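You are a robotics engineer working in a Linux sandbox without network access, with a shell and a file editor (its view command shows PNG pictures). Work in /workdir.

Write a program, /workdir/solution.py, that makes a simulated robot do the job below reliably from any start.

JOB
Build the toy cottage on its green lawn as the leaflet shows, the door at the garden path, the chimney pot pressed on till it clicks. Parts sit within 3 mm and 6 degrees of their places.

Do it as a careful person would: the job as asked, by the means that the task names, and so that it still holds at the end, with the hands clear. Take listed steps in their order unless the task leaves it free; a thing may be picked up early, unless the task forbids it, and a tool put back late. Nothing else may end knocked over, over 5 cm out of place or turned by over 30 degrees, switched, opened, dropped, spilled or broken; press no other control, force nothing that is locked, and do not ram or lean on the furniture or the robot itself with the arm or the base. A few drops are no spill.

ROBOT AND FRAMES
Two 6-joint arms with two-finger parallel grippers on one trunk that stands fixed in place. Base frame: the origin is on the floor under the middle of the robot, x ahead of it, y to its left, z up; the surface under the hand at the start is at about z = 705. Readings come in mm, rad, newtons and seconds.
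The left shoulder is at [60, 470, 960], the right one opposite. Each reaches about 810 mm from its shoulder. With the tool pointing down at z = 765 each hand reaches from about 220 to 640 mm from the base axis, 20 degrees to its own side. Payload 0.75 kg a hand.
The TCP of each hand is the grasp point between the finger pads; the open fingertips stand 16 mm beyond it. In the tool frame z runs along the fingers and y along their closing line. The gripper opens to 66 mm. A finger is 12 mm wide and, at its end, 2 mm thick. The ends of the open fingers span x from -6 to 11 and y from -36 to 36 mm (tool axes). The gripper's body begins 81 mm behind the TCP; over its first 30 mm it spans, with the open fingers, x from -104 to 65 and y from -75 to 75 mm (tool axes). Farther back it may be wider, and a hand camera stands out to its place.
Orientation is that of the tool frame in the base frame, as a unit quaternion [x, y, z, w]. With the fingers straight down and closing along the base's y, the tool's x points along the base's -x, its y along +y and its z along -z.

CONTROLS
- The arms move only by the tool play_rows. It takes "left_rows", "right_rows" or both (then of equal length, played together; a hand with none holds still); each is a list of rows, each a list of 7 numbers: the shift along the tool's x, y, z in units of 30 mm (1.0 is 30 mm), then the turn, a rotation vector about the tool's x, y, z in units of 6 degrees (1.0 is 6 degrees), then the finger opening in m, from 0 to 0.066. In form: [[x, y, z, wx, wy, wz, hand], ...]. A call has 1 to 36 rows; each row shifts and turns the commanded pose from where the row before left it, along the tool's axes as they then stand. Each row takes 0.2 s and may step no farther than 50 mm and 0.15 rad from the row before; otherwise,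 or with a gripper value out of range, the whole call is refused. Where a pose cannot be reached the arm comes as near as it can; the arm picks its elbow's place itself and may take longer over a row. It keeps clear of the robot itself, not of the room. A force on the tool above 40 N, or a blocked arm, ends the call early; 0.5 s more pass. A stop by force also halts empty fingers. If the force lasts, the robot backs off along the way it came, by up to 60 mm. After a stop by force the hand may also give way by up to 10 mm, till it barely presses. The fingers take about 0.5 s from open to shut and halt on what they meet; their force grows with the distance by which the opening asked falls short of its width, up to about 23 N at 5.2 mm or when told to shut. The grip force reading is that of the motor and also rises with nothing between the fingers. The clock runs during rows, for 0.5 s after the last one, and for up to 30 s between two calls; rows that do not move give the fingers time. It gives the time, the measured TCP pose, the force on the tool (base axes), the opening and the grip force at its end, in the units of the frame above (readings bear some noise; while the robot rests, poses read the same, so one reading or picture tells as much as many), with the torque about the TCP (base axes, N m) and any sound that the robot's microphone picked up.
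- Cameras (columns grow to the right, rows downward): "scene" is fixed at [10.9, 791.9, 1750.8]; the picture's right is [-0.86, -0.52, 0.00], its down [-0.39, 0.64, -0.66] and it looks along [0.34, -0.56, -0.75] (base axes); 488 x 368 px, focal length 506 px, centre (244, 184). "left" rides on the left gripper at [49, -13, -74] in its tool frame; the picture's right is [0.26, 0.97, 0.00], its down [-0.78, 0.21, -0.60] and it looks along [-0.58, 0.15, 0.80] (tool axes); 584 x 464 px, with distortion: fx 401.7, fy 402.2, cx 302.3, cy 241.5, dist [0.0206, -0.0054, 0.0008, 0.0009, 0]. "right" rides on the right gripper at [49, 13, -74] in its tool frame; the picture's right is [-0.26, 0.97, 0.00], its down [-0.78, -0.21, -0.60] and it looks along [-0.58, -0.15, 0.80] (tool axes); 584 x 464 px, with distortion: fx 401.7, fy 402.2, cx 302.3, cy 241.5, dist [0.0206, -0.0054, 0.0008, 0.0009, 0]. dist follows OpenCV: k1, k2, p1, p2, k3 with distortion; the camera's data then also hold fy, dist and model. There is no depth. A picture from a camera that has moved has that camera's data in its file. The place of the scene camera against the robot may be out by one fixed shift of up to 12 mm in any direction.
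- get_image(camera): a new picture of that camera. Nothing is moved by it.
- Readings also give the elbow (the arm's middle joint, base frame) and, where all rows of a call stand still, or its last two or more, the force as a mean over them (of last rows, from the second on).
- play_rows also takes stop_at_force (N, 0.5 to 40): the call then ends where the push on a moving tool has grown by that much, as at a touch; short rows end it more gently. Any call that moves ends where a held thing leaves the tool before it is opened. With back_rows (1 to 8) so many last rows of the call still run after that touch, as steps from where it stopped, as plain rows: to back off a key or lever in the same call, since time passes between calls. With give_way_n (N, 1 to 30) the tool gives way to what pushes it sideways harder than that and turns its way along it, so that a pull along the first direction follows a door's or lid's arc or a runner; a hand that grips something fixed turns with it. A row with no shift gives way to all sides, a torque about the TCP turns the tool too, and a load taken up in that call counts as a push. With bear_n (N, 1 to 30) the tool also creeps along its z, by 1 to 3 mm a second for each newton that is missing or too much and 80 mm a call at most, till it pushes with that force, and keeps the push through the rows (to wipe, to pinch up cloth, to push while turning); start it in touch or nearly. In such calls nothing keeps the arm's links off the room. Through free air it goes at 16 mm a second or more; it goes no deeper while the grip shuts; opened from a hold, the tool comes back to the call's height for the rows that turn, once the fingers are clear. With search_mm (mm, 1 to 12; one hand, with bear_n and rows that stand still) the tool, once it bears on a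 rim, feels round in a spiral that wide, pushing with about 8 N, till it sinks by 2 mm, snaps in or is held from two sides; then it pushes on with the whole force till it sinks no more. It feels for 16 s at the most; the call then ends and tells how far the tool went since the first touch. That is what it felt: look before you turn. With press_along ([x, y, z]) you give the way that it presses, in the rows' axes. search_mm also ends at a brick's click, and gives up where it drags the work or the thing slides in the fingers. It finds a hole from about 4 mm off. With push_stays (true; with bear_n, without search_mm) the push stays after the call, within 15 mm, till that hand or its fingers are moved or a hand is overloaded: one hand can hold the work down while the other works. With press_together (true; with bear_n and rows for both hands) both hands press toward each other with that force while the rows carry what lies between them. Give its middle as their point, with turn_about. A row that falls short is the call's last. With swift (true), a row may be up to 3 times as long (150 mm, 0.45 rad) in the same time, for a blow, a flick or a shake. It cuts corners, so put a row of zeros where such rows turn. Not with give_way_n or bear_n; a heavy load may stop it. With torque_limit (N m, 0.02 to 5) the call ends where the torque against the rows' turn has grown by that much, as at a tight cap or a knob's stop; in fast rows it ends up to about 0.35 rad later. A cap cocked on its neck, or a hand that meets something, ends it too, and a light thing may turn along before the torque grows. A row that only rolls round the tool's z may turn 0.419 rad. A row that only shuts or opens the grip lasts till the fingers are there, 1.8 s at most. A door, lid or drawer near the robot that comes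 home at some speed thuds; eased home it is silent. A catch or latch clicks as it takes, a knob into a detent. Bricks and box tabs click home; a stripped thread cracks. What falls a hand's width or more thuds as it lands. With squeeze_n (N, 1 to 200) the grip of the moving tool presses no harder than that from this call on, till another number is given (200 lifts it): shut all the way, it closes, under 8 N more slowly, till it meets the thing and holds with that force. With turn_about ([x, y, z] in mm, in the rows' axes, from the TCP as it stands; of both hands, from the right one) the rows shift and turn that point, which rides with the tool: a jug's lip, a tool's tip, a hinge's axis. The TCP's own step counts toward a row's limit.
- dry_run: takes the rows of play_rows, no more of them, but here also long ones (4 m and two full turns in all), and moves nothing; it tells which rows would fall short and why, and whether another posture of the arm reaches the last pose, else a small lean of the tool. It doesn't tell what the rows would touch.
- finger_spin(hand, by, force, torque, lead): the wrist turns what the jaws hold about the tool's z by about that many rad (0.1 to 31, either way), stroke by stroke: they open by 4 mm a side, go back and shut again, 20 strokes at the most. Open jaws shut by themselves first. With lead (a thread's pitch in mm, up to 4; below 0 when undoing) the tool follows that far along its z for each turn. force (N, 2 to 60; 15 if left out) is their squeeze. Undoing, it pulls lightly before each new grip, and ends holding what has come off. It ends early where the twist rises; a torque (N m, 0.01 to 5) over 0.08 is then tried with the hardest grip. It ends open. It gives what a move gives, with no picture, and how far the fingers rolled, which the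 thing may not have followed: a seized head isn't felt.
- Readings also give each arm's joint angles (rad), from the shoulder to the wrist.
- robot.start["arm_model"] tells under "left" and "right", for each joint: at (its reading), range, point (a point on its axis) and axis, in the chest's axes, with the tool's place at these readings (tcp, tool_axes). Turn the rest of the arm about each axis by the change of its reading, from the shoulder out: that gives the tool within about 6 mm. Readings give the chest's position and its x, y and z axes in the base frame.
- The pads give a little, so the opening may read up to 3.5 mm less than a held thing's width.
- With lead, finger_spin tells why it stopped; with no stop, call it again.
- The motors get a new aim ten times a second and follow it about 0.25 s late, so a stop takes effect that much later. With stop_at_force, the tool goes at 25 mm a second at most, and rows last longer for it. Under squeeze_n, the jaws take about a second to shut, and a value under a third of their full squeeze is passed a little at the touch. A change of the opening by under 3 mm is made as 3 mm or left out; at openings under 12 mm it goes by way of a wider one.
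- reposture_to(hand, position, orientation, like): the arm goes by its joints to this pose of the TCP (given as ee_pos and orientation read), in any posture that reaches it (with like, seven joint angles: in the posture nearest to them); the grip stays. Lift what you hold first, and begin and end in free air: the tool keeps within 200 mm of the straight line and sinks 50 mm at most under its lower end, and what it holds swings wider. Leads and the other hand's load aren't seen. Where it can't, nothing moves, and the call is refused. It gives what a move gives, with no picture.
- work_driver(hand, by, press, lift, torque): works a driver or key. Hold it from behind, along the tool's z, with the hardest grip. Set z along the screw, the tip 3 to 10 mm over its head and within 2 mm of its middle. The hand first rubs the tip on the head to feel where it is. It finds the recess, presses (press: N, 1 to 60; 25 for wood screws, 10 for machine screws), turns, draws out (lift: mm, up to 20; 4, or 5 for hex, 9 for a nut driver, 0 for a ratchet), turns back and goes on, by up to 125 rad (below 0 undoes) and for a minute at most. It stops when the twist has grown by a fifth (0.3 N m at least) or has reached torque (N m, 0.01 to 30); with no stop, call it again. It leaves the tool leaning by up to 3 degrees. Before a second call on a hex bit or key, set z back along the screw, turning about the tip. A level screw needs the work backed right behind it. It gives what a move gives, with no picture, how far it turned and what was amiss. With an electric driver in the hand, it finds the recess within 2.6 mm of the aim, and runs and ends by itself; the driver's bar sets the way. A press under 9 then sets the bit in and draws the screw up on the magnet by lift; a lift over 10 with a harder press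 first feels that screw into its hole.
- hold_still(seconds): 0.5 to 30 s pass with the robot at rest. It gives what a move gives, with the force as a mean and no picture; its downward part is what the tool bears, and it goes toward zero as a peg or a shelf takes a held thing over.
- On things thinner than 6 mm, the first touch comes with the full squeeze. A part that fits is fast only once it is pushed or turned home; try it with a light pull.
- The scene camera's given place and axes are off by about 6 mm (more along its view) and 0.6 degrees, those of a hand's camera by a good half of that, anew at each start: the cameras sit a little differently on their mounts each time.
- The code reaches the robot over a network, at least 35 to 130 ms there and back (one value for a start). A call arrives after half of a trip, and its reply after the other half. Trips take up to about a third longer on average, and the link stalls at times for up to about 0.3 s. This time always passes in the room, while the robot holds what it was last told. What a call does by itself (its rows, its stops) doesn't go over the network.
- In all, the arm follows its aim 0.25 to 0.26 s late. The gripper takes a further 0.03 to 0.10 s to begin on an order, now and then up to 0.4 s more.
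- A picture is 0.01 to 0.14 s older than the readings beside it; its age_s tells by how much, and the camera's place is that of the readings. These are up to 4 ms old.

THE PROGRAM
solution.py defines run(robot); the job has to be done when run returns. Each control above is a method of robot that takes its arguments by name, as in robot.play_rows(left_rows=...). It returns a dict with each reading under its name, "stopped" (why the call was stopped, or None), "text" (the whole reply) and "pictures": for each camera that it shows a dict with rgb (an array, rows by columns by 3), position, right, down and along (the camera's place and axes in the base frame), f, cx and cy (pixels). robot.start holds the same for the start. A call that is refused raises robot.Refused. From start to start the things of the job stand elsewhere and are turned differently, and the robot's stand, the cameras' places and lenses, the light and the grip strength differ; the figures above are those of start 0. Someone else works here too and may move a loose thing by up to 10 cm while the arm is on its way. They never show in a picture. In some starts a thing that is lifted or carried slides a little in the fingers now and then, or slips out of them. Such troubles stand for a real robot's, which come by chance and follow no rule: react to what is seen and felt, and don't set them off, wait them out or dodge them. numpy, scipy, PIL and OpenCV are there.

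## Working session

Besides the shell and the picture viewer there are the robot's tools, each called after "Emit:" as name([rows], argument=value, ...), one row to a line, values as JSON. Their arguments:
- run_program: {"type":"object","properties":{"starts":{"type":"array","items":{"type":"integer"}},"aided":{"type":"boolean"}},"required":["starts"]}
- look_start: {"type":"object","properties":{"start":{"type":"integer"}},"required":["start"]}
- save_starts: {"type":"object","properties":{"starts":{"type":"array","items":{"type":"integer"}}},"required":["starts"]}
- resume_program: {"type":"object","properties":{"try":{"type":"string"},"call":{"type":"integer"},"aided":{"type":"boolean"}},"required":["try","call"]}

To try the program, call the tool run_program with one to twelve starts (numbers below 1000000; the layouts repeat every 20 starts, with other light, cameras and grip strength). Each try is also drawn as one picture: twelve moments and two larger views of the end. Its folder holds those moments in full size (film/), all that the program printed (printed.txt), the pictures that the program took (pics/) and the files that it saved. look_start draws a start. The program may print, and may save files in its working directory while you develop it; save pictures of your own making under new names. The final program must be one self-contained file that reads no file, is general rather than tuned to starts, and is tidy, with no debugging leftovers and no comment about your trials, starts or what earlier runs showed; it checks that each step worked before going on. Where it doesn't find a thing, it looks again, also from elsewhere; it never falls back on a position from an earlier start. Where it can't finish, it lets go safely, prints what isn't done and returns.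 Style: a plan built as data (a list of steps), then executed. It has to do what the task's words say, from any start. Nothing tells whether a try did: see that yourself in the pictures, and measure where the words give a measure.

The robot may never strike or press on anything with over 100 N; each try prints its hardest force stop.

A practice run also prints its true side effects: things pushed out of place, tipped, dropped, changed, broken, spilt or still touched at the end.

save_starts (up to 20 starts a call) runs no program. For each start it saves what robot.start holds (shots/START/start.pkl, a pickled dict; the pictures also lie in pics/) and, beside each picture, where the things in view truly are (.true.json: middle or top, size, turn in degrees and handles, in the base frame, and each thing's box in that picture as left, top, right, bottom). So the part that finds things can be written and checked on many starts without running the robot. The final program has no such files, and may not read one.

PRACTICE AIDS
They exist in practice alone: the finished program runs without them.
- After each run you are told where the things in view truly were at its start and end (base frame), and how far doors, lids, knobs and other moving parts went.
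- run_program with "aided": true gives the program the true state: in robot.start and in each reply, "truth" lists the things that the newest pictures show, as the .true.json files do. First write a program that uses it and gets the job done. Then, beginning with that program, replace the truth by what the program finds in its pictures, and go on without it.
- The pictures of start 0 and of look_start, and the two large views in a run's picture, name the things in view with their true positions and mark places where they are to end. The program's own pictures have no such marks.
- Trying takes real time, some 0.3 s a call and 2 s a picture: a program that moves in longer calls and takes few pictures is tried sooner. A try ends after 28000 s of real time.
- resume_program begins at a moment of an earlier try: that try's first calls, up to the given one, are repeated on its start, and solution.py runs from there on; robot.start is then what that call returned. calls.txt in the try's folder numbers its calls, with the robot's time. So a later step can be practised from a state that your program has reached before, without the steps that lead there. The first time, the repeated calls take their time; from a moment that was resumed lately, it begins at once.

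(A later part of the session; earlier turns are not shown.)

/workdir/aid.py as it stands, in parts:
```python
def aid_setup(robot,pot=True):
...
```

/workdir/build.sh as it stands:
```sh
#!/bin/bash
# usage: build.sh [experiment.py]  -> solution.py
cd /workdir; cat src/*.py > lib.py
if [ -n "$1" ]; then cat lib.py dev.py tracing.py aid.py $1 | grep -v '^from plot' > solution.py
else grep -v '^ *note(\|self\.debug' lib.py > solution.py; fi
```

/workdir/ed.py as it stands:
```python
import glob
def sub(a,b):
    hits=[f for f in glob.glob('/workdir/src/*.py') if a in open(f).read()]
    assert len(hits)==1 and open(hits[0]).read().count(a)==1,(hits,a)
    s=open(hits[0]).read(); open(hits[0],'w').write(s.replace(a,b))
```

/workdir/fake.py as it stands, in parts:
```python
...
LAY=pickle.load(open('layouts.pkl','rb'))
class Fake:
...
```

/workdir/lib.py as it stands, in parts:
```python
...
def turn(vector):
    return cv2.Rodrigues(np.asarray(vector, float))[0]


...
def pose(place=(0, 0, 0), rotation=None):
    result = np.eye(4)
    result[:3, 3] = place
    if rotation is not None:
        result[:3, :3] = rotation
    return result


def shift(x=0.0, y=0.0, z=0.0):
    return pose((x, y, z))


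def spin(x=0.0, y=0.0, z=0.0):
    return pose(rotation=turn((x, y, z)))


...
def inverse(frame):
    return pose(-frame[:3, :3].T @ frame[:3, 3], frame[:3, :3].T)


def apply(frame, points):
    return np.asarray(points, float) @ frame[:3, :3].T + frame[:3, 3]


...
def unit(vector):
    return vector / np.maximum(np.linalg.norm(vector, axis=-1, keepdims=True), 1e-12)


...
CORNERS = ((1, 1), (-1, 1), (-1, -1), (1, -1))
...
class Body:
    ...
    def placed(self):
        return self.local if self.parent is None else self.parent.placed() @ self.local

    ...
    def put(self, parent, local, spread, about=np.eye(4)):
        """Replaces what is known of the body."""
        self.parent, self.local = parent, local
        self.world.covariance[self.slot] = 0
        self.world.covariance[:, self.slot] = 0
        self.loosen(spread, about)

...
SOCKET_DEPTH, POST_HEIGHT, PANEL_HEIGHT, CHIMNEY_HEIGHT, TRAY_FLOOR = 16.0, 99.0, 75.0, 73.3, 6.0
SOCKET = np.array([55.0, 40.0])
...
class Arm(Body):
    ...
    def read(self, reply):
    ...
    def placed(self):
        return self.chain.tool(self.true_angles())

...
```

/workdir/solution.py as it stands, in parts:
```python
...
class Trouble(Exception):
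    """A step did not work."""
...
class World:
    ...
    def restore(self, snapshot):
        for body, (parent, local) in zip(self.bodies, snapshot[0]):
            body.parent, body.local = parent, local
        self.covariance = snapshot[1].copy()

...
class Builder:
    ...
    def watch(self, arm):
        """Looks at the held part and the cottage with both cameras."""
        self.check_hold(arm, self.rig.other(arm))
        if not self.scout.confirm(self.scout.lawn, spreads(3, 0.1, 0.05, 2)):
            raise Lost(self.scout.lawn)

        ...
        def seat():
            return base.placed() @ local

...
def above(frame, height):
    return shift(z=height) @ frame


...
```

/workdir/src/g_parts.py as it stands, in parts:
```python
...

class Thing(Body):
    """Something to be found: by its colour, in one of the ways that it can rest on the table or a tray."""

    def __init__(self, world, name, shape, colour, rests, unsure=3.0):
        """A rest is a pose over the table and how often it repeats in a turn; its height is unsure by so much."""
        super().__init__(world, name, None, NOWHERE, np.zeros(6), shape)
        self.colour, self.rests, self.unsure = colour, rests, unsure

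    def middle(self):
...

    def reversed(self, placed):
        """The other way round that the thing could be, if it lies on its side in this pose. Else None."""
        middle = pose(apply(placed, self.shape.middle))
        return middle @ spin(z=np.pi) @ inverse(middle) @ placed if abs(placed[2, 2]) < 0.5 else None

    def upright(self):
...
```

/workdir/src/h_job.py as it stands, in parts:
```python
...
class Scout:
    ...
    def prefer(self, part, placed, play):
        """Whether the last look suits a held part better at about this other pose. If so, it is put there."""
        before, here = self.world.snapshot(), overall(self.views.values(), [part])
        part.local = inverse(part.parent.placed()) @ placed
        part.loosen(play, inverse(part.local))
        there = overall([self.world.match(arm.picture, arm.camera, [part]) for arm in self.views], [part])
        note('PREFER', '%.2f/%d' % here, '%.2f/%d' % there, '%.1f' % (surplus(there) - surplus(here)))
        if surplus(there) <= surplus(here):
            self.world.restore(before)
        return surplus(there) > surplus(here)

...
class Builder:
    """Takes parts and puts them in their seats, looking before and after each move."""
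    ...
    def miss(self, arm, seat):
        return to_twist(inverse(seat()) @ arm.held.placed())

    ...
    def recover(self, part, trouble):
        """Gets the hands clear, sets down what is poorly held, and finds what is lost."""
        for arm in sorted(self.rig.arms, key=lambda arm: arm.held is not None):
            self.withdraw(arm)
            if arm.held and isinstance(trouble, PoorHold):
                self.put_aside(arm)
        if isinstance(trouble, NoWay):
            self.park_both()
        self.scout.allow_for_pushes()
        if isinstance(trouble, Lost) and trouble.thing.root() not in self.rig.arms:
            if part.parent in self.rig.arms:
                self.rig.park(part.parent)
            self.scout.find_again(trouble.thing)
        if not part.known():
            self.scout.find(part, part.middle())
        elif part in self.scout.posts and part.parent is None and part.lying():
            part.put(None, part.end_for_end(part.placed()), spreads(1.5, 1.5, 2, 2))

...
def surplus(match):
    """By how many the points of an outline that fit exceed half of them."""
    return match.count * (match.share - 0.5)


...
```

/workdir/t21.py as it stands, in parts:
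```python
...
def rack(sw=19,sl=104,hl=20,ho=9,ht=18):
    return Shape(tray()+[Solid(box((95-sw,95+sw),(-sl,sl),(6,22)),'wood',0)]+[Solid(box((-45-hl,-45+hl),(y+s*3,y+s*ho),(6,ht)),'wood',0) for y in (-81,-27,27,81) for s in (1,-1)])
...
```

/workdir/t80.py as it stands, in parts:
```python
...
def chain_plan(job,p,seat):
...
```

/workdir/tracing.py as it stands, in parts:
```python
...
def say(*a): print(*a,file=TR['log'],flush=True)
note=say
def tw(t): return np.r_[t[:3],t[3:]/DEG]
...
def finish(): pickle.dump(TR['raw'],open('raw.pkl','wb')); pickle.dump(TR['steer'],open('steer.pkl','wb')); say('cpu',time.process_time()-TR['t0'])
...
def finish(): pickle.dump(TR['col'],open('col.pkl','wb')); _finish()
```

```bash
cd /workdir && cat ex11.py ex14.py ex15.py ex16.py ex17.py dev.py tracing.py aid.py; cat runs/045_start404/printed.txt | tail -30; ls runs/045_start404
```

```text
_run=run
def run(robot):
  try: _run(robot)
  except Exception:
    import traceback; say(traceback.format_exc()); print('CRASH')
  finally: finish()
_close=Builder.close_on
ONCE=[1]
def close_on(self,part,hold,backed):
    _close(self,part,hold,backed)
    if part.name=='roof' and ONCE:
        ONCE.pop(); arm=hold.arm; rig=self.rig
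        rig.grip(arm,40); t=above(arm.placed(),19 if hold.tool[2,3]<69 else 18.5); rig.glide(arm,t); rig.hone(arm,t,np.eye(4),spreads(.7,.7,1,1),4); rig.grip(arm,0); say('PEG',arm.opening)
Builder.close_on=close_on
_run=run
def run(robot):
  try: _run(robot)
  except Exception:
    import traceback; say(traceback.format_exc()); print('CRASH')
  finally: finish()
_attempt=Builder.attempt
SEEN=[]
def attempt(self,part,base,local,insert):
    s=self.scout
    if part not in SEEN:
        SEEN.append(part); n=len(SEEN)
        def bump(t,x,y,a):
            m=pose(t.middle()); t.local=shift(x,y)@m@spin(z=a*DEG)@inverse(m)@t.local; say('BUMP',t.name,x,y,a)
        if n==3: bump(s.lawn,35,-45,12)
        if n==4: bump(s.rack,12,10,3)
        if n==5: bump(s.rack,-30,40,8)
        if n==7: bump(s.lawn,-9,8,-4)
        if n==9: bump(s.roof,-20,-60,25); bump(s.lawn,-30,-30,-10)
        if n==10: bump(s.lawn,15,20,5)
    return _attempt(self,part,base,local,insert)
Builder.attempt=attempt
_run=run
def run(robot):
  try: _run(robot)
  except Exception:
    import traceback; say(traceback.format_exc()); print('CRASH')
  finally: finish()
_close=Builder.close_on
SEEN=[]
def close_on(self,part,hold,backed):
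    _close(self,part,hold,backed)
    if part not in SEEN:
        SEEN.append(part); n=len(SEEN); h={2:10,3:32,6:8,7:20,10:35}.get(n)
        if h:
            arm=hold.arm; rig=self.rig; part.origin=part.placed()
            rig.glide(arm,above(arm.placed(),h)); rig.grip(arm,part.width+10); say('DROP',part.name,h)
            rig.glide(arm,above(arm.placed(),35)); rig.grip(arm,0)
Builder.close_on=close_on
_run=run
def run(robot):
  try: _run(robot)
  except Exception:
    import traceback; say(traceback.format_exc()); print('CRASH')
  finally: finish()
_check=Builder.check_entry
SEEN=[]
def check_entry(self,arm,seat,height,aside):
    part=arm.held
    if part not in SEEN:
        SEEN.append(part)
        if len(SEEN) in (2,5,6,8,9,10):
            say('FORCED',part.name); raise PoorHold(part)
    _check(self,arm,seat,height,aside)
Builder.check_entry=check_entry
_run=run
def run(robot):
  try: _run(robot)
  except Exception:
    import traceback; say(traceback.format_exc()); print('CRASH')
  finally: finish()
import pickle,json,time,glob,sys
from plot import *
def draw(picture,world,title='',scale=1.0,o=None):
    im=(255*(picture.rgb.clip(0,255)[...,::-1]/255.)**0.65).astype(np.uint8).copy()
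    im=cv2.resize(im,None,fx=scale,fy=scale,interpolation=cv2.INTER_CUBIC)
    o,f=o or world.debug[:2]
    for p,k in zip(o.pixels,f):
        q=tuple(np.round(((p+.5)*scale-.5)*16).astype(int)); cv2.circle(im,q,14,(255,255,0) if k else (0,0,255),-1,cv2.LINE_AA,4)
    cv2.putText(im,title,(3,14),0,.45,(0,255,255)); return im
np.set_printoptions(precision=2,suppress=True,linewidth=170)

def yaw_of(frame): return np.arctan2(frame[1, 0], frame[0, 0])
def _doubt(self, other, about=np.eye(4)):
    response = adjoint(inverse(self.placed() @ about)) @ (self.response() - other.response())
    return np.sqrt(np.maximum(np.diag(response @ self.world.covariance @ response.T), 0))
Body.doubt=_doubt
# ---- development tracing
TR={'raw':[],'n':0,'steer':[],'calls':0,'truth':None,'log':open('trace.txt','w'),'t0':time.process_time()}
def say(*a): print(*a,file=TR['log'],flush=True)
note=say
def tw(t): return np.r_[t[:3],t[3:]/DEG]
_match=World.match
def match(self,picture,camera,bodies,*a,**k):
    before=[b.placed() for b in bodies]; self.debug=None
    r=_match(self,picture,camera,bodies,*a,**k); TR['n']+=1
    txt=' '.join('%s %.2f/%d'%(b.name,m.share,m.count) for b,m in r.items() if m.count>2)
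    say('  match d%03d call %d'%(TR['n'],TR['calls']),camera.parent.name,txt)
    if self.debug and not TR.get('quiet'): cv2.imwrite('d%03d.jpg'%TR['n'],draw(picture,self,'%d %s'%(TR['n'],txt)),[1,90])
    return r
World.match=match
class Spy:
    def __init__(s,robot,rig): s.r=robot; s.rig=rig; s.Refused=robot.Refused; s.start=robot.start
    def __getattr__(s,control):
        def f(**k):
            try: r=getattr(s.r,control)(**k)
            except Exception as e: say('  REFUSED',control,str(e)[:100],k.get('hand'),np.round(k.get('position',0)),np.array(k.get('like',0))); raise
            if control=='get_image': return r
            TR['calls']+=1; TR['raw'].append((control,k,{a:b for a,b in r.items() if a not in ('pictures','truth','text')},[(a.aim,a.chain.own(r[a.name+'_joint angles'])) for a in s.rig.arms]))
            extra=[l for l in r['text'].split('\n') if l.strip() and 'joints allow' not in l and not l.startswith(('head pan','left_','right_','clock','chest','truth','left joints','right joints'))]
            if r['stopped'] or extra: say('  call',TR['calls'],control,'stopped',r['stopped'],str(extra)[:400])
            return r
        return f
_init=Rig.__init__
def init(self,robot): _init(self,robot); self.robot=Spy(robot,self)
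Rig.__init__=init
_shoot=Rig.shoot
def shoot(self,arm):
    TR['calls']+=1; p=_shoot(self,arm); TR['raw'].append(('shoot',arm.name,p.given,[(a.aim,a.angles) for a in self.arms])); return p
Rig.shoot=shoot
_steer=Rig.steer
def steer(self,arm,goals,*a,**k):
    a0,aim0=arm.angles,arm.aim; r=_steer(self,arm,goals,*a,**k); TR['steer'].append((arm.name,a0,aim0,goals[-1],arm.aim,arm.angles,arm.load,len(goals),arm.force)); return r
Rig.steer=steer
def truth(robot,name):
    return [t for t in robot.start['truth'] if name in t['name']]
def true_pose(t,dz=0): return pose((t['centre'][0],t['centre'][1],t['foot_top_z'][0]+dz),about_z(t['yaw']*DEG))
def finish(): pickle.dump(TR['raw'],open('raw.pkl','wb')); pickle.dump(TR['steer'],open('steer.pkl','wb')); say('cpu',time.process_time()-TR['t0'])
_look=Scout.look
TR['col']=[]
def look(self,*arms,without=()):
    _look(self,*arms,without=without)
    for k,arm in enumerate(arms):
        bodies=list(self.views[arm]); o=self.world.outline(arm.picture,arm.camera,bodies,without)
        TR['col'].append(dict(call=TR['calls']-len(arms)+k+1,arm=arm.name,tint=arm.picture.tint,o={a:np.float32(b) if b.dtype==float else b for a,b in o._asdict().items() if a!='per_twist'},names=[b.name for b in bodies],held=[b.root() in self.rig.arms for b in bodies],m=[tuple(self.views[arm][b]) for b in bodies]))
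Scout.look=look
_finish=finish
def finish(): pickle.dump(TR['col'],open('col.pkl','wb')); _finish()
def aid_setup(robot,pot=True):
    job=Scout(Rig(robot)); rig=job.rig; sp=spreads(1,.3,.3,1)
    job.lawn.put(None,true_pose(truth(robot,'lawn')[0],22),sp)
    tr=max(truth(robot,'tray'),key=lambda t:t['centre'][1]); job.rack.put(None,true_pose(tr),sp)
    job.roof.put(None,true_pose(truth(robot,'roof')[0]),sp)
    rig.back=job.rack.local[0,3]+150
    for t in truth(robot,'pot'):
        job.pot.put(None,pose(t['centre'],about_z(t['yaw']*DEG)@about_y(t['tilt']*DEG))@shift(z=-12),spreads(1,1,2,2))
    return job
post: the post is not where it was
post: no hand reaches both the post and its place
post: no hand reaches both the post and its place
post: no hand reaches both the post and its place
post: no hand reaches both the post and its place
post: no hand reaches both the post and its place
post: no hand reaches both the post and its place
Gave up: no hand reaches both the post and its place.
Not done: stand post 1 in a socket; stand post 2 in a socket; stand post 3 in a socket; stand post 4 in a socket; slide in the back wall; slide in one side wall; slide in the other side wall; slide in the door at the path; set the roof on; find the chimney pot; set the pot on the chimney; press the pot on till it clicks; check the cottage
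calls.txt
col.pkl
d001.jpg
d002.jpg
d003.jpg
d004.jpg
d005.jpg
d006.jpg
d007.jpg
d008.jpg
d009.jpg
d010.jpg
d011.jpg
d012.jpg
d013.jpg
d014.jpg
d015.jpg
d016.jpg
d017.jpg
d018.jpg
d019.jpg
d020.jpg
d021.jpg
d022.jpg
d023.jpg
d024.jpg
d025.jpg
d026.jpg
d027.jpg
d028.jpg
d029.jpg
d030.jpg
d031.jpg
d032.jpg
d033.jpg
d034.jpg
d035.jpg
d036.jpg
d037.jpg
d038.jpg
d039.jpg
d040.jpg
d041.jpg
d042.jpg
d043.jpg
d044.jpg
d045.jpg
d046.jpg
d047.jpg
d048.jpg
d049.jpg
d050.jpg
d051.jpg
d052.jpg
d053.jpg
d054.jpg
d055.jpg
d056.jpg
d057.jpg
d058.jpg
d059.jpg
d060.jpg
d061.jpg
d062.jpg
d063.jpg
d064.jpg
d065.jpg
d066.jpg
d067.jpg
film
film.png
pics
printed.txt
raw.pkl
solution.py
steer.pkl
trace.txt
```

```bash
cd /workdir && python3 - <<'E'
from ed import sub
sub('''    def reversed(self, placed):
        """The other way round that the thing could be, if it lies on its side in this pose. Else None."""
        middle = pose(apply(placed, self.shape.middle))
        return middle @ spin(z=np.pi) @ inverse(middle) @ placed if abs(placed[2, 2]) < 0.5 else None
''','''    def end_for_end(self, placed):
        """This pose, turned half round about the upright through the thing's middle."""
        middle = pose(apply(placed, self.shape.middle))
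        return middle @ spin(z=np.pi) @ inverse(middle) @ placed

    def look_alikes(self, placed):
        """The poses in which the thing would look much as in this one: end for end, if it is small and lies."""
        return [self.end_for_end(placed)] if self.shape.radius < 30 and lying(placed) else []
''')
sub('''class Thing(Body):''','''def lying(placed):
    return abs(placed[2, 2]) < 0.5


class Thing(Body):''')
sub('''        elif part in self.scout.posts and part.parent is None and part.lying():
''','''        elif part in self.scout.posts and part.parent is None and lying(part.placed()):
''')
sub('''"""Gets the hands clear, sets down what is poorly held, and finds what is lost."""''',
'''"""Gets the hands clear, sets down what is poorly held, and finds what is lost.

        A post that lies is tried by either end in turn.
        """''')
import re
s=open('src/h_job.py').read()
s=s.replace('surplus(','merit(')
open('src/h_job.py','w').write(s)
E
cat t80.py fake.py | head -80; grep -n "spot\|TROUBLE\|SEATED\|entered\|lower\|ease\|align\|pickup\|put " runs/045_start404/trace.txt | head -60
```

```text
from fake import *
exec(open('aid.py').read())
def tilt(T): return np.degrees(np.arccos(-T[2,2]))
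def chain_plan(job,p,seat):
    t0=time.time(); c=Planner(job.rig,p,seat).pickup(); t='%s%2d/%.1f'%(c.arm.name[0],tilt(c.tool),c.cost); arm,tool=c.arm,c.tool; ok=True
    for _ in range(3):
        p.put(arm,inverse(tool),np.zeros(6)); arm.held=p; pl=Planner(job.rig,p,seat)
        d=pl.delivery(arm); r=pl.relay([Hold(0,arm,tool,None)],3,d.cost if d else np.inf); arm.held=None
        if not r: break
        arm,tool=r.taker.arm,r.taker.tool; t+='>%d'%tilt(tool)
    t+=' s%d'%min(arm.chain.stretch(arm.chain.tool(q)) for q in d.postures) if d else ' NONE'
    if time.time()-t0>4: t+=' %.0fs'%(time.time()-t0)
    return t
if __name__=='__main__':
  for seed in map(int,sys.argv[1:]):
    n=seed%20; r=np.random.default_rng(seed); job=aid_setup(Fake(n)); out=[]; b=Builder(job)
    if seed>=20:
        for t,yaw in ((job.lawn,180),(job.rack,5),(job.roof,180),(job.pot,180)):
            m=pose(t.middle()); t.local=shift(*r.uniform(-12,12,2))@m@spin(z=r.uniform(-yaw,yaw)*DEG)@inverse(m)@t.local
    for st in make_plan(job,b):
        if st.action!=b.fit: continue
        p,base,seats,_=st.arguments
        if not p.known(): continue
        free=[seat for seat in seats if all(gap(seat, other.local)[0] > 10 for other in base.family()[1:])]
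        s=max(free, key=lambda seat: np.linalg.norm((base.placed() @ seat)[:3, 3] - p.middle()))
        try: out.append('%-14s'%chain_plan(job,p,base.placed()@s))
        except Trouble: out.append('  -- NONE    ')
        p.put(base,s,np.zeros(6))
    print('%2d'%seed,np.round(job.lawn.middle()[:2]),'|'.join(out),flush=True)
from fit import *
LAY=pickle.load(open('layouts.pkl','rb'))
class Fake:
    def __init__(s,n):
        s.start=pickle.load(open(f'shots/{n}/start.pkl','rb')); s.start['truth']=LAY[n]
def say(*a): print(*a)
def truth(robot,name): return [t for t in robot.start['truth'] if name in t['name']]
def true_pose(t,dz=0): return pose((t['centre'][0],t['centre'][1],t['foot_top_z'][0]+dz),about_z(t['yaw']*DEG))
def put(arm,posture): arm.angles=arm.angles+posture-arm.true_angles()
6:   spot rack 0.39 [384. 290. 716.] [0. 0. 1.] -92 0.89/180
9:   spot rack 0.41 [384. 289. 716.] [0. 0. 1.] -92 0.88/219
13:   spot roof 0.74 [ 413. -282.  749.] [-0.    0.01  1.  ] 101 1.00/128
16:   spot roof 0.72 [ 412. -281.  749.] [-0.  0.  1.] 101 0.99/177
18:   spot roof 0.64 [ 410. -279.  749.] [-0.  0.  1.] 101 0.99/177
22:   spot lawn 0.64 [344. -13. 716.] [0. 0. 1.] 109 0.99/162
25:   spot lawn 0.69 [344. -14. 716.] [-0.  0.  1.] 109 1.00/244
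27:   spot lawn 0.57 [343. -15. 716.] [-0.  0.  1.] 109 1.00/245
29:pickup left 0.6 [ -0.    -1.83  93.85 118.71 118.71 -16.68]
37:put left 0.5 [  -2.05    0.08   92.13 -177.87   -0.54   23.27]
43:align 0 [1.13 2.08 4.62 0.8  0.   0.17]
46:align 1 [0.32 1.05 2.36 0.16 0.09 0.13]
47:ease [-0.37 -3.39  2.86 -0.63  0.12 -0.05] [-5.5 10.3  4.9]
50:entered [-0.57  3.06 10.25  3.85  0.29  0.08]
51:lower [-0.69 -4.83  6.23 -0.91  0.25 -0.15] [ 10.8 -20.2  -1.5]
52:lower [-0.74  0.08  1.63 -0.17  0.08 -0.15] [ 1.6 -2.1  6.5]
61:SEATED post False [ 0.  0. -0.  0. -0. -0.] [0.63 0.63 2.   0.81 0.81 1.24]
65:SEATED post False [ 0.  0. -0.  0. -0. -0.] [1.18 1.18 2.83 1.7  1.7  1.94]
66:TROUBLE the post is not where it was
69:   spot lawn 0.61 [344. -15. 716.] [-0.  0.  1.] 109 0.88/198
72:   spot lawn 0.56 [345. -16. 716.] [ 0. -0.  1.] 109 0.86/258
78:   spot post 0.42 [ 360. -188.  719.] [ 1.   -0.05  0.  ] -69 0.80/49
80:   spot post 0.42 [ 360. -188.  719.] [-1.    0.05 -0.  ] -70 0.79/48
82:   spot post 0.41 [ 351. -179.  757.] [-0.03  0.    1.  ] 53 0.21/29
84:   spot post 0.39 [ 350. -177.  757.] [0.01 0.01 1.  ] -10 0.33/31
86:   spot post 0.34 [ 391. -178.  758.] [0.   0.01 1.  ] 53 0.26/31
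88:   spot post 0.31 [ 402. -193.  719.] [-0.99  0.14  0.  ] -112 0.48/39
90:   spot post 0.30 [ 403. -191.  718.] [ 1.   -0.07 -0.  ] 116 0.49/42
92:   spot post 0.29 [ 401. -195.  718.] [ 0.98  0.22 -0.  ] -89 0.35/32
95:   spot post 0.37 [ 360. -188.  720.] [ 1.   -0.05  0.  ] -9 0.88/98
97:   spot post 0.37 [ 360. -188.  720.] [-1.    0.05 -0.  ] -10 0.88/98
99:   spot post 0.35 [ 367. -188.  719.] [ 1.   -0.05  0.  ] 0 0.73/98
101:   spot post 0.35 [ 367. -188.  719.] [-1.    0.05 -0.  ] 0 0.71/97
103:   spot post 0.31 [ 379. -188.  755.] [ 0.01 -0.01  1.  ] 5 0.33/68
105:   spot post 0.30 [ 361. -189.  755.] [ 0.01 -0.    1.  ] 83 0.34/72
107:   spot post 0.30 [ 361. -189.  757.] [ 0.01 -0.01  1.  ] -3 0.33/76
109:   spot post 0.30 [ 379. -189.  720.] [ 1.   -0.05  0.  ] 65 0.74/82
111:   spot post 0.29 [ 368. -188.  761.] [-0.01 -0.01  1.  ] 4 0.31/76
112:TROUBLE no hand reaches both the post and its place
113:TROUBLE no hand reaches both the post and its place
114:TROUBLE no hand reaches both the post and its place
115:TROUBLE no hand reaches both the post and its place
116:TROUBLE no hand reaches both the post and its place
117:TROUBLE no hand reaches both the post and its place
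128:    put = self.fetch(part, lambda: base.placed() @ local)
130:    hold = Planner(rig, part, seat()).pickup()
131:  File "solution.py", line 1352, in pickup
```

```bash
cd /workdir && ./build.sh ex11.py && cat > t86.py <<'E'
from t80 import *
n=4
for way in (1,-1):
    job=aid_setup(Fake(n)); b=Builder(job); p=job.posts[0]
    z=unit(np.array([way,-0.05*way,0.])); x=np.array([0,0,1.]); R=np.column_stack([x,np.cross(z,x),z])
    p.put(None,pose(np.array([360,-188,720.])-49.5*z,R),np.zeros(6))
    for c in CORNERS:
        s=job.lawn.placed()@shift(*SOCKET*c,-SOCKET_DEPTH)
        loc=p.local
        try: print(way,c,chain_plan(job,p,s))
        except Trouble as e: print(way,c,e)
        p.put(None,loc,np.zeros(6))
print(job.roof.middle(), job.lawn.middle(), job.rack.middle())
for t in LAY[4]: print(t['name'],t['centre'],t.get('size'),t.get('yaw'))
E
python3 t86.py
```

```text
1 (1, 1) no hand reaches both the post and its place
1 (-1, 1) no hand reaches both the post and its place
1 (-1, -1) no hand reaches both the post and its place
1 (1, -1) no hand reaches both the post and its place
-1 (1, 1) r56/2.9 s167
-1 (-1, 1) r56/3.5 s207
-1 (-1, -1) r56/2.8 s132
-1 (1, -1) r56/2.9 s96
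[ 415. -283.  752.] [346.   -18.   716.02] [382. 289. 716.]
cottage lawn [346.0, -18.0, 716.0] [190.0, 170.0, 22.0] 109.0
grooved corner post [297.0, 200.0, 760.0] [20.0, 20.0, 99.0] -95.0
grooved corner post [349.0, 196.0, 760.0] [20.0, 20.0, 99.0] -95.0
grooved corner post [401.0, 192.0, 760.0] [20.0, 20.0, 99.0] -95.0
grooved corner post [452.0, 188.0, 760.0] [20.0, 20.0, 99.0] -95.0
cottage blue window panel [413.0, 331.0, 748.0] [99.0, 5.0, 75.0] -95.0
cottage short side panel [305.0, 340.0, 748.0] [69.0, 5.0, 75.0] -95.0
cottage short side panel [467.0, 327.0, 748.0] [69.0, 5.0, 75.0] -95.0
cottage yellow door panel [359.0, 336.0, 748.0] [99.0, 5.0, 75.0] -95.0
cottage roof [415.0, -283.0, 752.0] [164.0, 130.0, 82.0] -79.0
chimney pot [298.0, -302.0, 720.0] [20.0, 20.0, 24.0] -56.0
wooden play tray [382.0, 289.0, 716.0] [300.0, 260.0, 22.0] -95.0
leaflet [693.0, 143.0, 838.0] [420.0, 193.0, 265.0] -86.0
wooden play tray [394.0, -307.0, 712.0] [300.0, 260.0, 14.0] -93.0
teal fish ball [778.0, 534.0, 756.0] [95.0, 95.0, 95.0] -90.0
```

View /workdir/runs/045_start404/film.png

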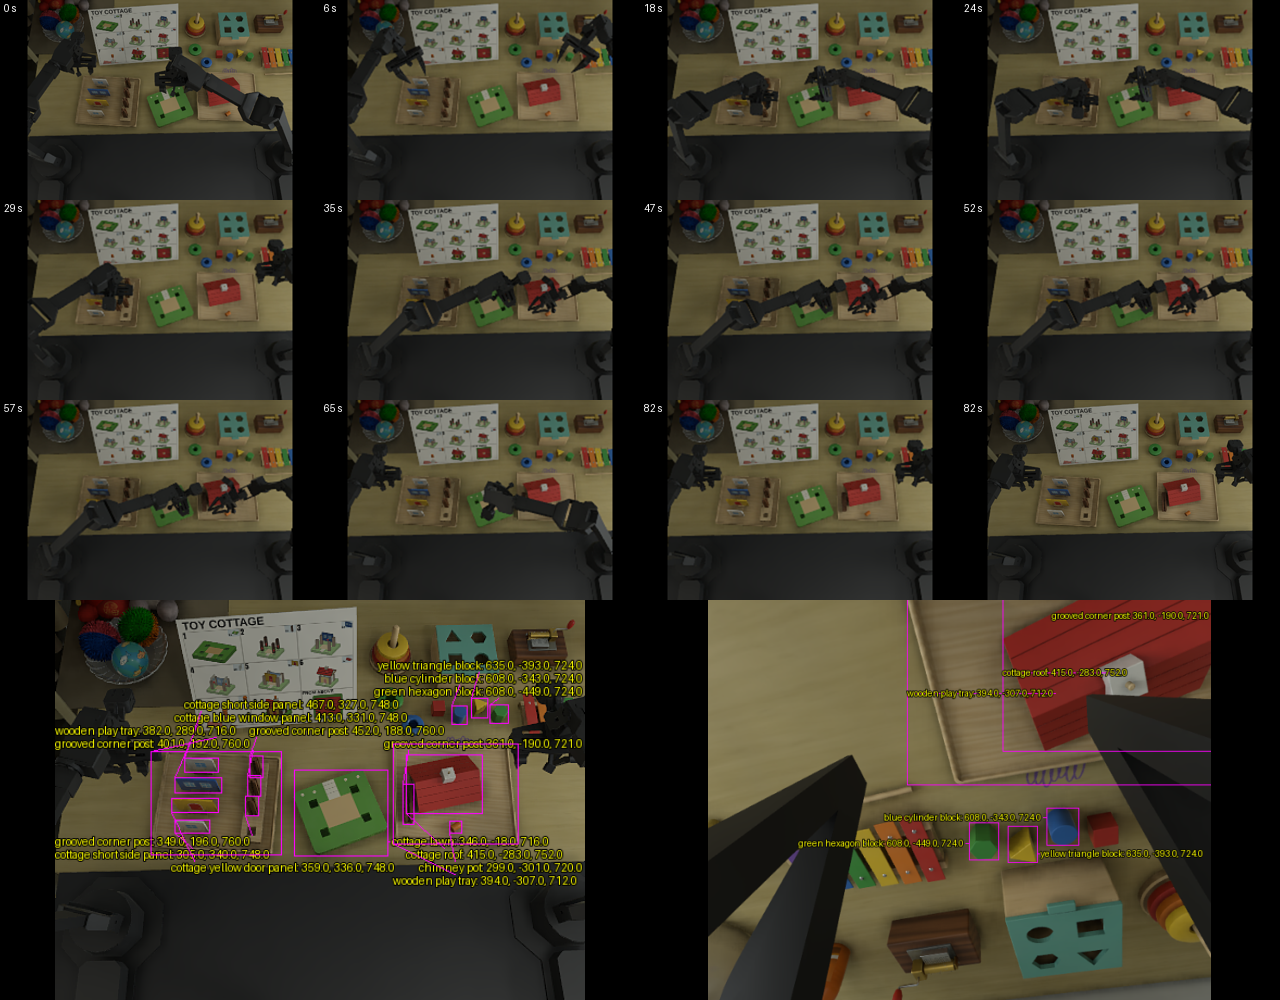

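```bash
cd /workdir && python3 - <<'E'
from ed import sub
sub('''    def prefer(self, part, placed, play):
        """Whether the last look suits a held part better at about this other pose. If so, it is put there."""
''','''    def consider(self, part, placed, play):
        """Puts a held part at about this other pose, if that suits the last look better."""
''')
sub('''            self.world.restore(before)
        return merit(there) > merit(here)
''','''            self.world.restore(before)
''')
sub('''        """Lowers a post into its socket in a soft grip, which lets the socket's bevel lead it."""
        entry = arm.held.entry
''','''        """Lowers a post into its socket in a soft grip, which lets the socket's bevel lead it.

        A post that stands on the rim slides up in that grip unfelt, so the pictures have to rule that out.
        """
        post, entry = arm.held, arm.held.entry
''')
sub('''        if self.scout.prefer(arm.held, above(arm.held.placed(), entry - self.miss(arm, seat)[2]), 1.5 * self.SLIDE):
            raise Trouble("the post stands beside its socket, and has slid up in the fingers")
''','''        self.scout.consider(post, above(post.placed(), entry - self.miss(arm, seat)[2]), 1.5 * self.SLIDE)
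        note('PLANTED', tw(self.miss(arm, seat)))
        if self.miss(arm, seat)[2] > entry / 2:
            raise Trouble("the post stands on the rim of its socket")
''')
E
cat > ex20.py <<'E'
_plant=Builder.plant
SEEN=[]
def plant(self,arm,seat):
    part=arm.held
    if part not in SEEN:
        SEEN.append(part); n=len(SEEN); off={1:(0,7),2:(-7,0),4:(5,-6)}.get(n)
        if off:
            say('FORCED MISS',off)
            self.check_entry=lambda *a: self.watch(arm)
            self.settle=lambda *a: None
            try: return _plant(self,arm,lambda: seat()@shift(*off))
            finally: del self.check_entry, self.settle
    return _plant(self,arm,seat)
Builder.plant=plant
_make=make_plan
def make_plan(scout,builder): return _make(scout,builder)[:7]
_run=run
def run(robot):
  try: _run(robot)
  except Exception:
    import traceback; say(traceback.format_exc()); print('CRASH')
  finally: finish()
E
./build.sh ex20.py && python3 -c "import ast;ast.parse(open('solution.py').read())"; sed -n '/def grip/,/def /p' src/f_rig.py
```

```text
    def grip(self, arm, opening, newtons=200):
        arm.asked = float(opening)
        self.play(arm, [], 3, squeeze_n=newtons)

    def steer(self, arm, goals):
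```

Emit:
run_program(starts=[404,401,409,415], aided=true)

```text
start 404: the program ran to its end; ended at 249 s after 257 calls; force stops 0; side effects: none; picture: runs/046_start404/film.png
truly, at the start (base frame, mm): cottage lawn middle [346.0, -18.0, 716.0], turned 109.0 degrees; grooved corner post middle [297.0, 200.0, 760.0], turned -95.0 degrees; grooved corner post middle [349.0, 196.0, 760.0], turned -95.0 degrees; grooved corner post middle [401.0, 192.0, 760.0], turned -95.0 degrees; grooved corner post middle [452.0, 188.0, 760.0], turned -95.0 degrees; cottage blue window panel middle [413.0, 331.0, 748.0], turned -95.0 degrees; cottage short side panel middle [305.0, 340.0, 748.0], turned -95.0 degrees; cottage short side panel middle [467.0, 327.0, 748.0], turned -95.0 degrees; cottage yellow door panel middle [359.0, 336.0, 748.0], turned -95.0 degrees; cottage roof middle [415.0, -283.0, 752.0], turned -79.0 degrees; chimney pot middle [298.0, -302.0, 720.0], turned -56.0 degrees; wooden play tray middle [382.0, 289.0, 716.0], turned -95.0 degrees; leaflet middle [693.0, 143.0, 838.0], turned -86.0 degrees
truly, at the end (base frame, mm): cottage lawn middle [346.0, -18.0, 716.0], turned 109.0 degrees; grooved corner post middle [326.0, -83.0, 760.0], turned 19.0 degrees; grooved corner post middle [402.0, -57.0, 760.0], turned 19.0 degrees; grooved corner post middle [290.0, 20.0, 760.0], turned -160.0 degrees; grooved corner post middle [365.0, 47.0, 761.0], turned -71.0 degrees; cottage blue window panel middle [413.0, 332.0, 748.0], turned -95.0 degrees; cottage short side panel middle [305.0, 341.0, 748.0], turned -95.0 degrees; cottage short side panel middle [467.0, 327.0, 748.0], turned -95.0 degrees; cottage yellow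 door panel middle [359.0, 336.0, 748.0], turned -95.0 degrees; cottage roof middle [415.0, -283.0, 752.0], turned -79.0 degrees; chimney pot middle [298.0, -302.0, 720.0], turned -56.0 degrees; wooden play tray middle [394.0, -307.0, 712.0], turned -93.0 degrees; wooden play tray middle [382.0, 289.0, 716.0], turned -95.0 degrees; green hexagon block middle [608.0, -449.0, 724.0], turned -39.0 degrees; blue cylinder block middle [608.0, -343.0, 724.0], turned -73.0 degrees; yellow triangle block middle [635.0, -393.0, 724.0], turned -56.0 degrees
truly, parts that move: left birch drawer slides from 0 (shut) to 304 (open) mm: 0 at the start, 0 to 0 on the way, 0 at the end; top grey drawer slides from 0 (shut) to 296 (open) mm: 0 at the start, 0 to 0 on the way, 0 at the end
post: the post stands on the rim of its socket
post: the post stands on the rim of its socket
post: the post stands on the rim of its socket
The cottage is built.

start 401: the program ran to its end; ended at 239 s after 255 calls; force stops 0; side effects: none; picture: runs/046_start401/film.png
truly, at the start (base frame, mm): cottage lawn middle [355.0, 84.0, 716.0], turned -83.0 degrees; grooved corner post middle [253.0, 271.0, 760.0], turned -93.0 degrees; grooved corner post middle [305.0, 268.0, 760.0], turned -93.0 degrees; grooved corner post middle [357.0, 266.0, 760.0], turned -93.0 degrees; grooved corner post middle [409.0, 263.0, 760.0], turned -93.0 degrees; cottage blue window panel middle [365.0, 406.0, 748.0], turned -93.0 degrees; cottage short side panel middle [257.0, 411.0, 748.0], turned -93.0 degrees; cottage short side panel middle [419.0, 403.0, 748.0], turned -93.0 degrees; cottage yellow door panel middle [311.0, 408.0, 748.0], turned -93.0 degrees; cottage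 roof middle [305.0, -269.0, 752.0], turned 138.0 degrees; chimney pot middle [347.0, -426.0, 714.0], turned 89.0 degrees; wooden play tray middle [336.0, 362.0, 716.0], turned -93.0 degrees; wooden play tray middle [314.0, -242.0, 712.0], turned -88.0 degrees; blue stacking ring middle [535.0, -170.0, 714.0], turned -90.0 degrees; leaflet middle [655.0, 186.0, 838.0], turned -87.0 degrees; green stacking ring middle [615.0, -115.0, 714.0], turned -90.0 degrees
truly, at the end (base frame, mm): cottage lawn middle [355.0, 84.0, 716.0], turned -83.0 degrees; grooved corner post middle [401.0, 34.0, 760.0], turned -83.0 degrees; grooved corner post middle [322.0, 25.0, 760.0], turned -83.0 degrees; grooved corner post middle [309.0, 134.0, 760.0], turned -83.0 degrees; grooved corner post middle [388.0, 144.0, 761.0], turned -83.0 degrees; cottage blue window panel middle [365.0, 406.0, 748.0], turned -93.0 degrees; cottage short side panel middle [257.0, 411.0, 748.0], turned -93.0 degrees; cottage short side panel middle [419.0, 403.0, 748.0], turned -93.0 degrees; cottage yellow door panel middle [311.0, 408.0, 748.0], turned -93.0 degrees; cottage roof middle [305.0, -269.0, 752.0], turned 138.0 degrees; chimney pot middle [347.0, -426.0, 714.0], turned 89.0 degrees; wooden play tray middle [336.0, 362.0, 716.0], turned -93.0 degrees; wooden play tray middle [314.0, -242.0, 712.0], turned -88.0 degrees; green hexagon block middle [558.0, -399.0, 724.0], turned -39.0 degrees; blue cylinder block middle [558.0, -293.0, 724.0], turned -73.0 degrees; yellow triangle block middle [585.0, -343.0, 724.0], turned -56.0 degrees
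truly, parts that move: shape sorter lid turns from 0 (shut) to 115 (open) degrees: -0 at the start, -0 to -0 on the way, -0 at the end
post: the post stands on the rim of its socket
post: the post stands on the rim of its socket
post: the post stands on the rim of its socket
The cottage is built.

start 409: the program ran to its end; ended at 283 s after 287 calls; force stops 0; side effects: none; picture: runs/046_start409/film.png
truly, at the start (base frame, mm): cottage lawn middle [520.0, -3.0, 716.0], turned -77.0 degrees; grooved corner post middle [417.0, 200.0, 760.0], turned -86.0 degrees; grooved corner post middle [469.0, 203.0, 760.0], turned -86.0 degrees; grooved corner post middle [521.0, 207.0, 760.0], turned -86.0 degrees; grooved corner post middle [573.0, 210.0, 760.0], turned -86.0 degrees; cottage blue window panel middle [513.0, 347.0, 748.0], turned -86.0 degrees; cottage short side panel middle [405.0, 340.0, 748.0], turned -86.0 degrees; cottage short side panel middle [566.0, 350.0, 748.0], turned -86.0 degrees; cottage yellow door panel middle [459.0, 343.0, 748.0], turned -86.0 degrees; cottage roof middle [438.0, -252.0, 752.0], turned 12.0 degrees; chimney pot middle [436.0, -489.0, 715.0], turned -118.0 degrees; wooden play tray middle [489.0, 300.0, 716.0], turned -86.0 degrees; wooden play tray middle [473.0, -297.0, 712.0], turned -87.0 degrees; left birch drawer middle [481.0, -6.0, 591.0], slid to 0.0 (shut 0.0, open 304.0); top grey drawer middle [474.0, 436.0, 567.0], slid to 0.0 (shut 0.0, open 296.0)
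truly, at the end (base frame, mm): cottage lawn middle [520.0, -3.0, 716.0], turned -77.0 degrees; grooved corner post middle [571.0, -48.0, 760.0], turned 103.0 degrees; grooved corner post middle [493.0, -66.0, 760.0], turned -77.0 degrees; grooved corner post middle [469.0, 42.0, 760.0], turned -77.0 degrees; grooved corner post middle [546.0, 60.0, 761.0], turned -77.0 degrees; cottage blue window panel middle [513.0, 346.0, 748.0], turned -86.0 degrees; cottage short side panel middle [405.0, 339.0, 748.0], turned -86.0 degrees; cottage short side panel middle [566.0, 350.0, 748.0], turned -86.0 degrees; cottage yellow door panel middle [459.0, 343.0, 748.0], turned -86.0 degrees; cottage roof middle [438.0, -252.0, 752.0], turned 12.0 degrees; chimney pot middle [436.0, -489.0, 715.0], turned -118.0 degrees; wooden play tray middle [473.0, -297.0, 712.0], turned -87.0 degrees; wooden play tray middle [489.0, 300.0, 716.0], turned -86.0 degrees; middle birch drawer middle [481.0, -428.0, 591.0], slid to 0.0 (shut 0.0, open 304.0)
truly, parts that move: left birch drawer slides from 0 (shut) to 304 (open) mm: 0 at the start, 0 to 0 on the way, 0 at the end; top grey drawer slides from 0 (shut) to 296 (open) mm: 0 at the start, 0 to 0 on the way, 0 at the end; middle birch drawer slides from 0 (shut) to 304 (open) mm: 0 at the start, 0 to 0 on the way, 0 at the end
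post: the post stands on the rim of its socket
post: the post stands on the rim of its socket
post: the post stands on the rim of its socket
The cottage is built.

start 415: the program ran to its end; ended at 246 s after 258 calls; force stops 0; side effects: none; picture: runs/046_start415/film.png
truly, at the start (base frame, mm): cottage lawn middle [443.0, 81.0, 716.0], turned -89.0 degrees; grooved corner post middle [363.0, 262.0, 760.0], turned -91.0 degrees; grooved corner post middle [415.0, 261.0, 760.0], turned -91.0 degrees; grooved corner post middle [467.0, 260.0, 760.0], turned -91.0 degrees; grooved corner post middle [519.0, 259.0, 760.0], turned -91.0 degrees; cottage blue window panel middle [471.0, 400.0, 748.0], turned -91.0 degrees; cottage short side panel middle [363.0, 402.0, 748.0], turned -91.0 degrees; cottage short side panel middle [525.0, 399.0, 748.0], turned -91.0 degrees; cottage yellow door panel middle [417.0, 401.0, 748.0], turned -91.0 degrees; cottage roof middle [470.0, -282.0, 752.0], turned 179.0 degrees; chimney pot middle [379.0, -387.0, 714.0], turned 142.0 degrees; wooden play tray middle [443.0, 355.0, 716.0], turned -91.0 degrees; wooden play tray middle [435.0, -200.0, 712.0], turned -90.0 degrees; left birch drawer middle [431.0, 94.0, 591.0], slid to 0.0 (shut 0.0, open 304.0); leaflet middle [729.0, 239.0, 838.0], turned -82.0 degrees; blue stacking ring middle [635.0, -120.0, 714.0], turned -90.0 degrees
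truly, at the end (base frame, mm): cottage lawn middle [443.0, 81.0, 716.0], turned -89.0 degrees; grooved corner post middle [484.0, 27.0, 760.0], turned 1.0 degrees; grooved corner post middle [404.0, 25.0, 760.0], turned -89.0 degrees; grooved corner post middle [401.0, 135.0, 760.0], turned -89.0 degrees; grooved corner post middle [482.0, 137.0, 761.0], turned -89.0 degrees; cottage blue window panel middle [471.0, 400.0, 748.0], turned -91.0 degrees; cottage short side panel middle [363.0, 402.0, 748.0], turned -91.0 degrees; cottage short side panel middle [525.0, 399.0, 748.0], turned -91.0 degrees; cottage yellow door panel middle [417.0, 401.0, 748.0], turned -91.0 degrees; cottage roof middle [470.0, -282.0, 752.0], turned 179.0 degrees; chimney pot middle [379.0, -387.0, 714.0], turned 142.0 degrees; wooden play tray middle [443.0, 356.0, 716.0], turned -91.0 degrees; wooden play tray middle [435.0, -200.0, 712.0], turned -90.0 degrees; glockenspiel mallet middle [562.0, -520.0, 713.0], turned -90.0 degrees; green hexagon block middle [658.0, -349.0, 724.0], turned -39.0 degrees; middle birch drawer middle [431.0, -328.0, 591.0], slid to 0.0 (shut 0.0, open 304.0)
truly, parts that move: left birch drawer slides from 0 (shut) to 304 (open) mm: 0 at the start, 0 to 0 on the way, 0 at the end; top grey drawer slides from 0 (shut) to 296 (open) mm: 0 at the start, 0 to 0 on the way, 0 at the end; middle birch drawer slides from 0 (shut) to 304 (open) mm: 0 at the start, 0 to 0 on the way, 0 at the end
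post: the post stands on the rim of its socket
post: the post stands on the rim of its socket
post: the post stands on the rim of its socket
The cottage is built.
```

```bash
cd /workdir && for s in 404 401 409 415; do echo == $s; grep "FORCED\|PREFER\|PLANTED\|TROUBLE\|SEATED" runs/046_start$s/trace.txt; done
```

```text
== 404
FORCED MISS (0, 7)
PREFER 0.72/161 0.83/219 35.8
PLANTED [ 0.12 -2.29 15.93  0.24  0.17  0.19]
TROUBLE the post stands on the rim of its socket
PREFER 0.83/173 0.64/219 -27.0
PLANTED [ 0.18 -0.48 -0.   -0.23  0.11 -0.08]
SEATED post True [ 0.09 -0.25 -0.48  0.32 -0.05  0.31] [0.24 0.41 0.31 0.31 0.19 0.58]
FORCED MISS (-7, 0)
PREFER 0.71/159 0.84/209 39.1
PLANTED [-0.38  0.96 16.15  0.89  0.57  0.23]
TROUBLE the post stands on the rim of its socket
PREFER 0.84/172 0.64/225 -27.3
PLANTED [ 0.34 -0.42  0.99  0.28 -0.07 -0.18]
SEATED post True [ 0.51 -0.31  0.01  0.23 -0.21 -0.41] [0.33 0.33 0.24 0.26 0.25 0.57]
PREFER 0.81/130 0.58/150 -28.1
PLANTED [ 2.21  1.78  1.01  0.31 -1.91 -0.02]
SEATED post True [ 0.41  0.09  0.2  -0.    0.05  0.64] [0.4  0.31 0.27 0.24 0.29 0.65]
FORCED MISS (5, -6)
PREFER 0.56/148 0.91/206 75.2
PLANTED [ 2.02  1.03 16.2  -0.28 -0.01  0.12]
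TROUBLE the post stands on the rim of its socket
PREFER 0.88/157 0.55/196 -49.5
PLANTED [ 0.04 -0.53  0.2  -0.49  0.07 -0.01]
SEATED post True [-0.18 -0.03  0.34  0.02  0.27  0.42] [0.24 0.45 0.28 0.34 0.2  0.58]
== 401
FORCED MISS (0, 7)
PREFER 0.63/154 0.91/212 65.8
PLANTED [ 1.97  0.81 16.04  0.06 -0.09  0.04]
TROUBLE the post stands on the rim of its socket
PREFER 0.85/154 0.59/225 -34.4
PLANTED [ 0.25  0.19 -0.14  0.05 -0.03  0.11]
SEATED post True [ 0.12  0.14 -0.09  0.17  0.11 -0.02] [0.4  0.23 0.29 0.19 0.28 0.58]
FORCED MISS (-7, 0)
PREFER 0.60/130 0.85/180 50.3
PLANTED [ 0.42 -1.46 16.18  0.1   0.01  0.51]
TROUBLE the post stands on the rim of its socket
PREFER 0.83/131 0.53/159 -37.7
PLANTED [ 0.54 -0.09  0.24 -0.17 -0.05  0.02]
SEATED post True [ 0.1   0.    0.19  0.09 -0.03  0.18] [0.27 0.3  0.4  0.22 0.22 0.58]
PREFER 0.91/136 0.60/189 -36.3
PLANTED [ 0.41 -0.98  0.33 -1.54  0.3  -0.25]
SEATED post True [-0.23 -0.13  0.19 -0.13  0.07  0.2 ] [0.33 0.36 0.27 0.26 0.25 0.62]
FORCED MISS (5, -6)
PREFER 0.57/126 0.84/185 53.2
PLANTED [-0.58  1.03 15.91 -0.03  0.24 -0.38]
TROUBLE the post stands on the rim of its socket
PREFER 0.80/145 0.51/183 -41.6
PLANTED [ 0.4   0.41 -0.11 -0.09 -0.42  0.03]
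SEATED post True [ 0.1  -0.03  0.09 -0.21  0.25  1.09] [0.41 0.23 0.38 0.2  0.31 0.59]
== 409
FORCED MISS (0, 7)
PREFER 0.49/104 0.86/144 53.7
PLANTED [ 0.64  0.35 15.13  3.78 -0.18  0.21]
TROUBLE the post stands on the rim of its socket
PREFER 0.90/107 0.45/149 -49.8
PLANTED [ 0.21 -0.51 -0.44 -0.52  0.08  0.19]
SEATED post True [-0.09 -0.19 -0.73  0.27 -0.16  0.57] [0.28 0.42 0.77 0.35 0.24 0.6 ]
FORCED MISS (-7, 0)
PREFER 0.56/150 0.87/199 64.8
PLANTED [ 0.38 -0.12 15.7   0.1   2.64  0.14]
TROUBLE the post stands on the rim of its socket
PREFER 0.77/169 0.51/205 -44.4
PLANTED [ 0.42  0.05 -0.07  0.06 -0.67  0.01]
SEATED post True [ 0.19 -0.18 -0.07 -0.05  0.18 -0.4 ] [0.44 0.24 0.31 0.18 0.3  0.49]
PREFER 0.91/127 0.46/140 -57.5
PLANTED [-0.39  0.09  0.26  0.04  0.72  0.21]
SEATED post True [-0.28  0.07  0.33 -0.08  0.09  0.11] [0.38 0.29 0.32 0.22 0.28 0.67]
FORCED MISS (5, -6)
PREFER 0.40/120 0.91/153 74.1
PLANTED [ 1.21  1.34 16.1   0.39 -0.89 -0.11]
TROUBLE the post stands on the rim of its socket
PREFER 0.93/136 0.94/136 1.0
PLANTED [-0.64  0.2  -0.12  0.17  0.52  0.14]
SEATED post True [-0.42 -0.15  0.22 -0.13 -0.06  0.32] [0.33 0.44 0.4  0.3  0.23 0.51]
== 415
FORCED MISS (0, 7)
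PREFER 0.58/128 0.90/170 58.7
PLANTED [ 1.17 -0.88 15.5   2.63 -0.63 -0.13]
TROUBLE the post stands on the rim of its socket
PREFER 0.92/168 0.52/207 -65.2
PLANTED [-0.3  -0.19 -0.31 -0.16  0.34  0.11]
SEATED post True [-0.08 -0.26 -0.42 -0.14  0.29 -0.06] [0.29 0.43 0.43 0.29 0.2  0.47]
FORCED MISS (-7, 0)
PREFER 0.46/180 0.93/214 100.2
PLANTED [-1.83 -1.7  15.64 -2.06  4.9   0.  ]
TROUBLE the post stands on the rim of its socket
PREFER 0.90/182 0.48/261 -79.3
PLANTED [-0.11 -0.04  0.13 -0.   -0.2  -0.02]
SEATED post True [-0.08 -0.14  0.14  0.05  0.28  0.1 ] [0.42 0.26 0.31 0.2  0.29 0.48]
PREFER 0.89/127 0.58/165 -36.7
PLANTED [-0.16 -0.14  0.28 -0.45  0.29 -0.01]
SEATED post True [-0.06 -0.08 -0.13 -0.05 -0.03 -0.05] [0.36 0.33 0.28 0.24 0.27 0.58]
FORCED MISS (5, -6)
PREFER 0.67/132 0.84/184 41.6
PLANTED [-0.92  2.04 16.12  0.48  0.16  0.2 ]
TROUBLE the post stands on the rim of its socket
PREFER 0.85/134 0.60/181 -29.9
PLANTED [-0.43  0.49 -0.02  0.14  1.08 -0.  ]
SEATED post True [-0.13  0.23  0.29 -0.07  0.01  0.54] [0.3  0.3  0.26 0.22 0.23 0.56]
```

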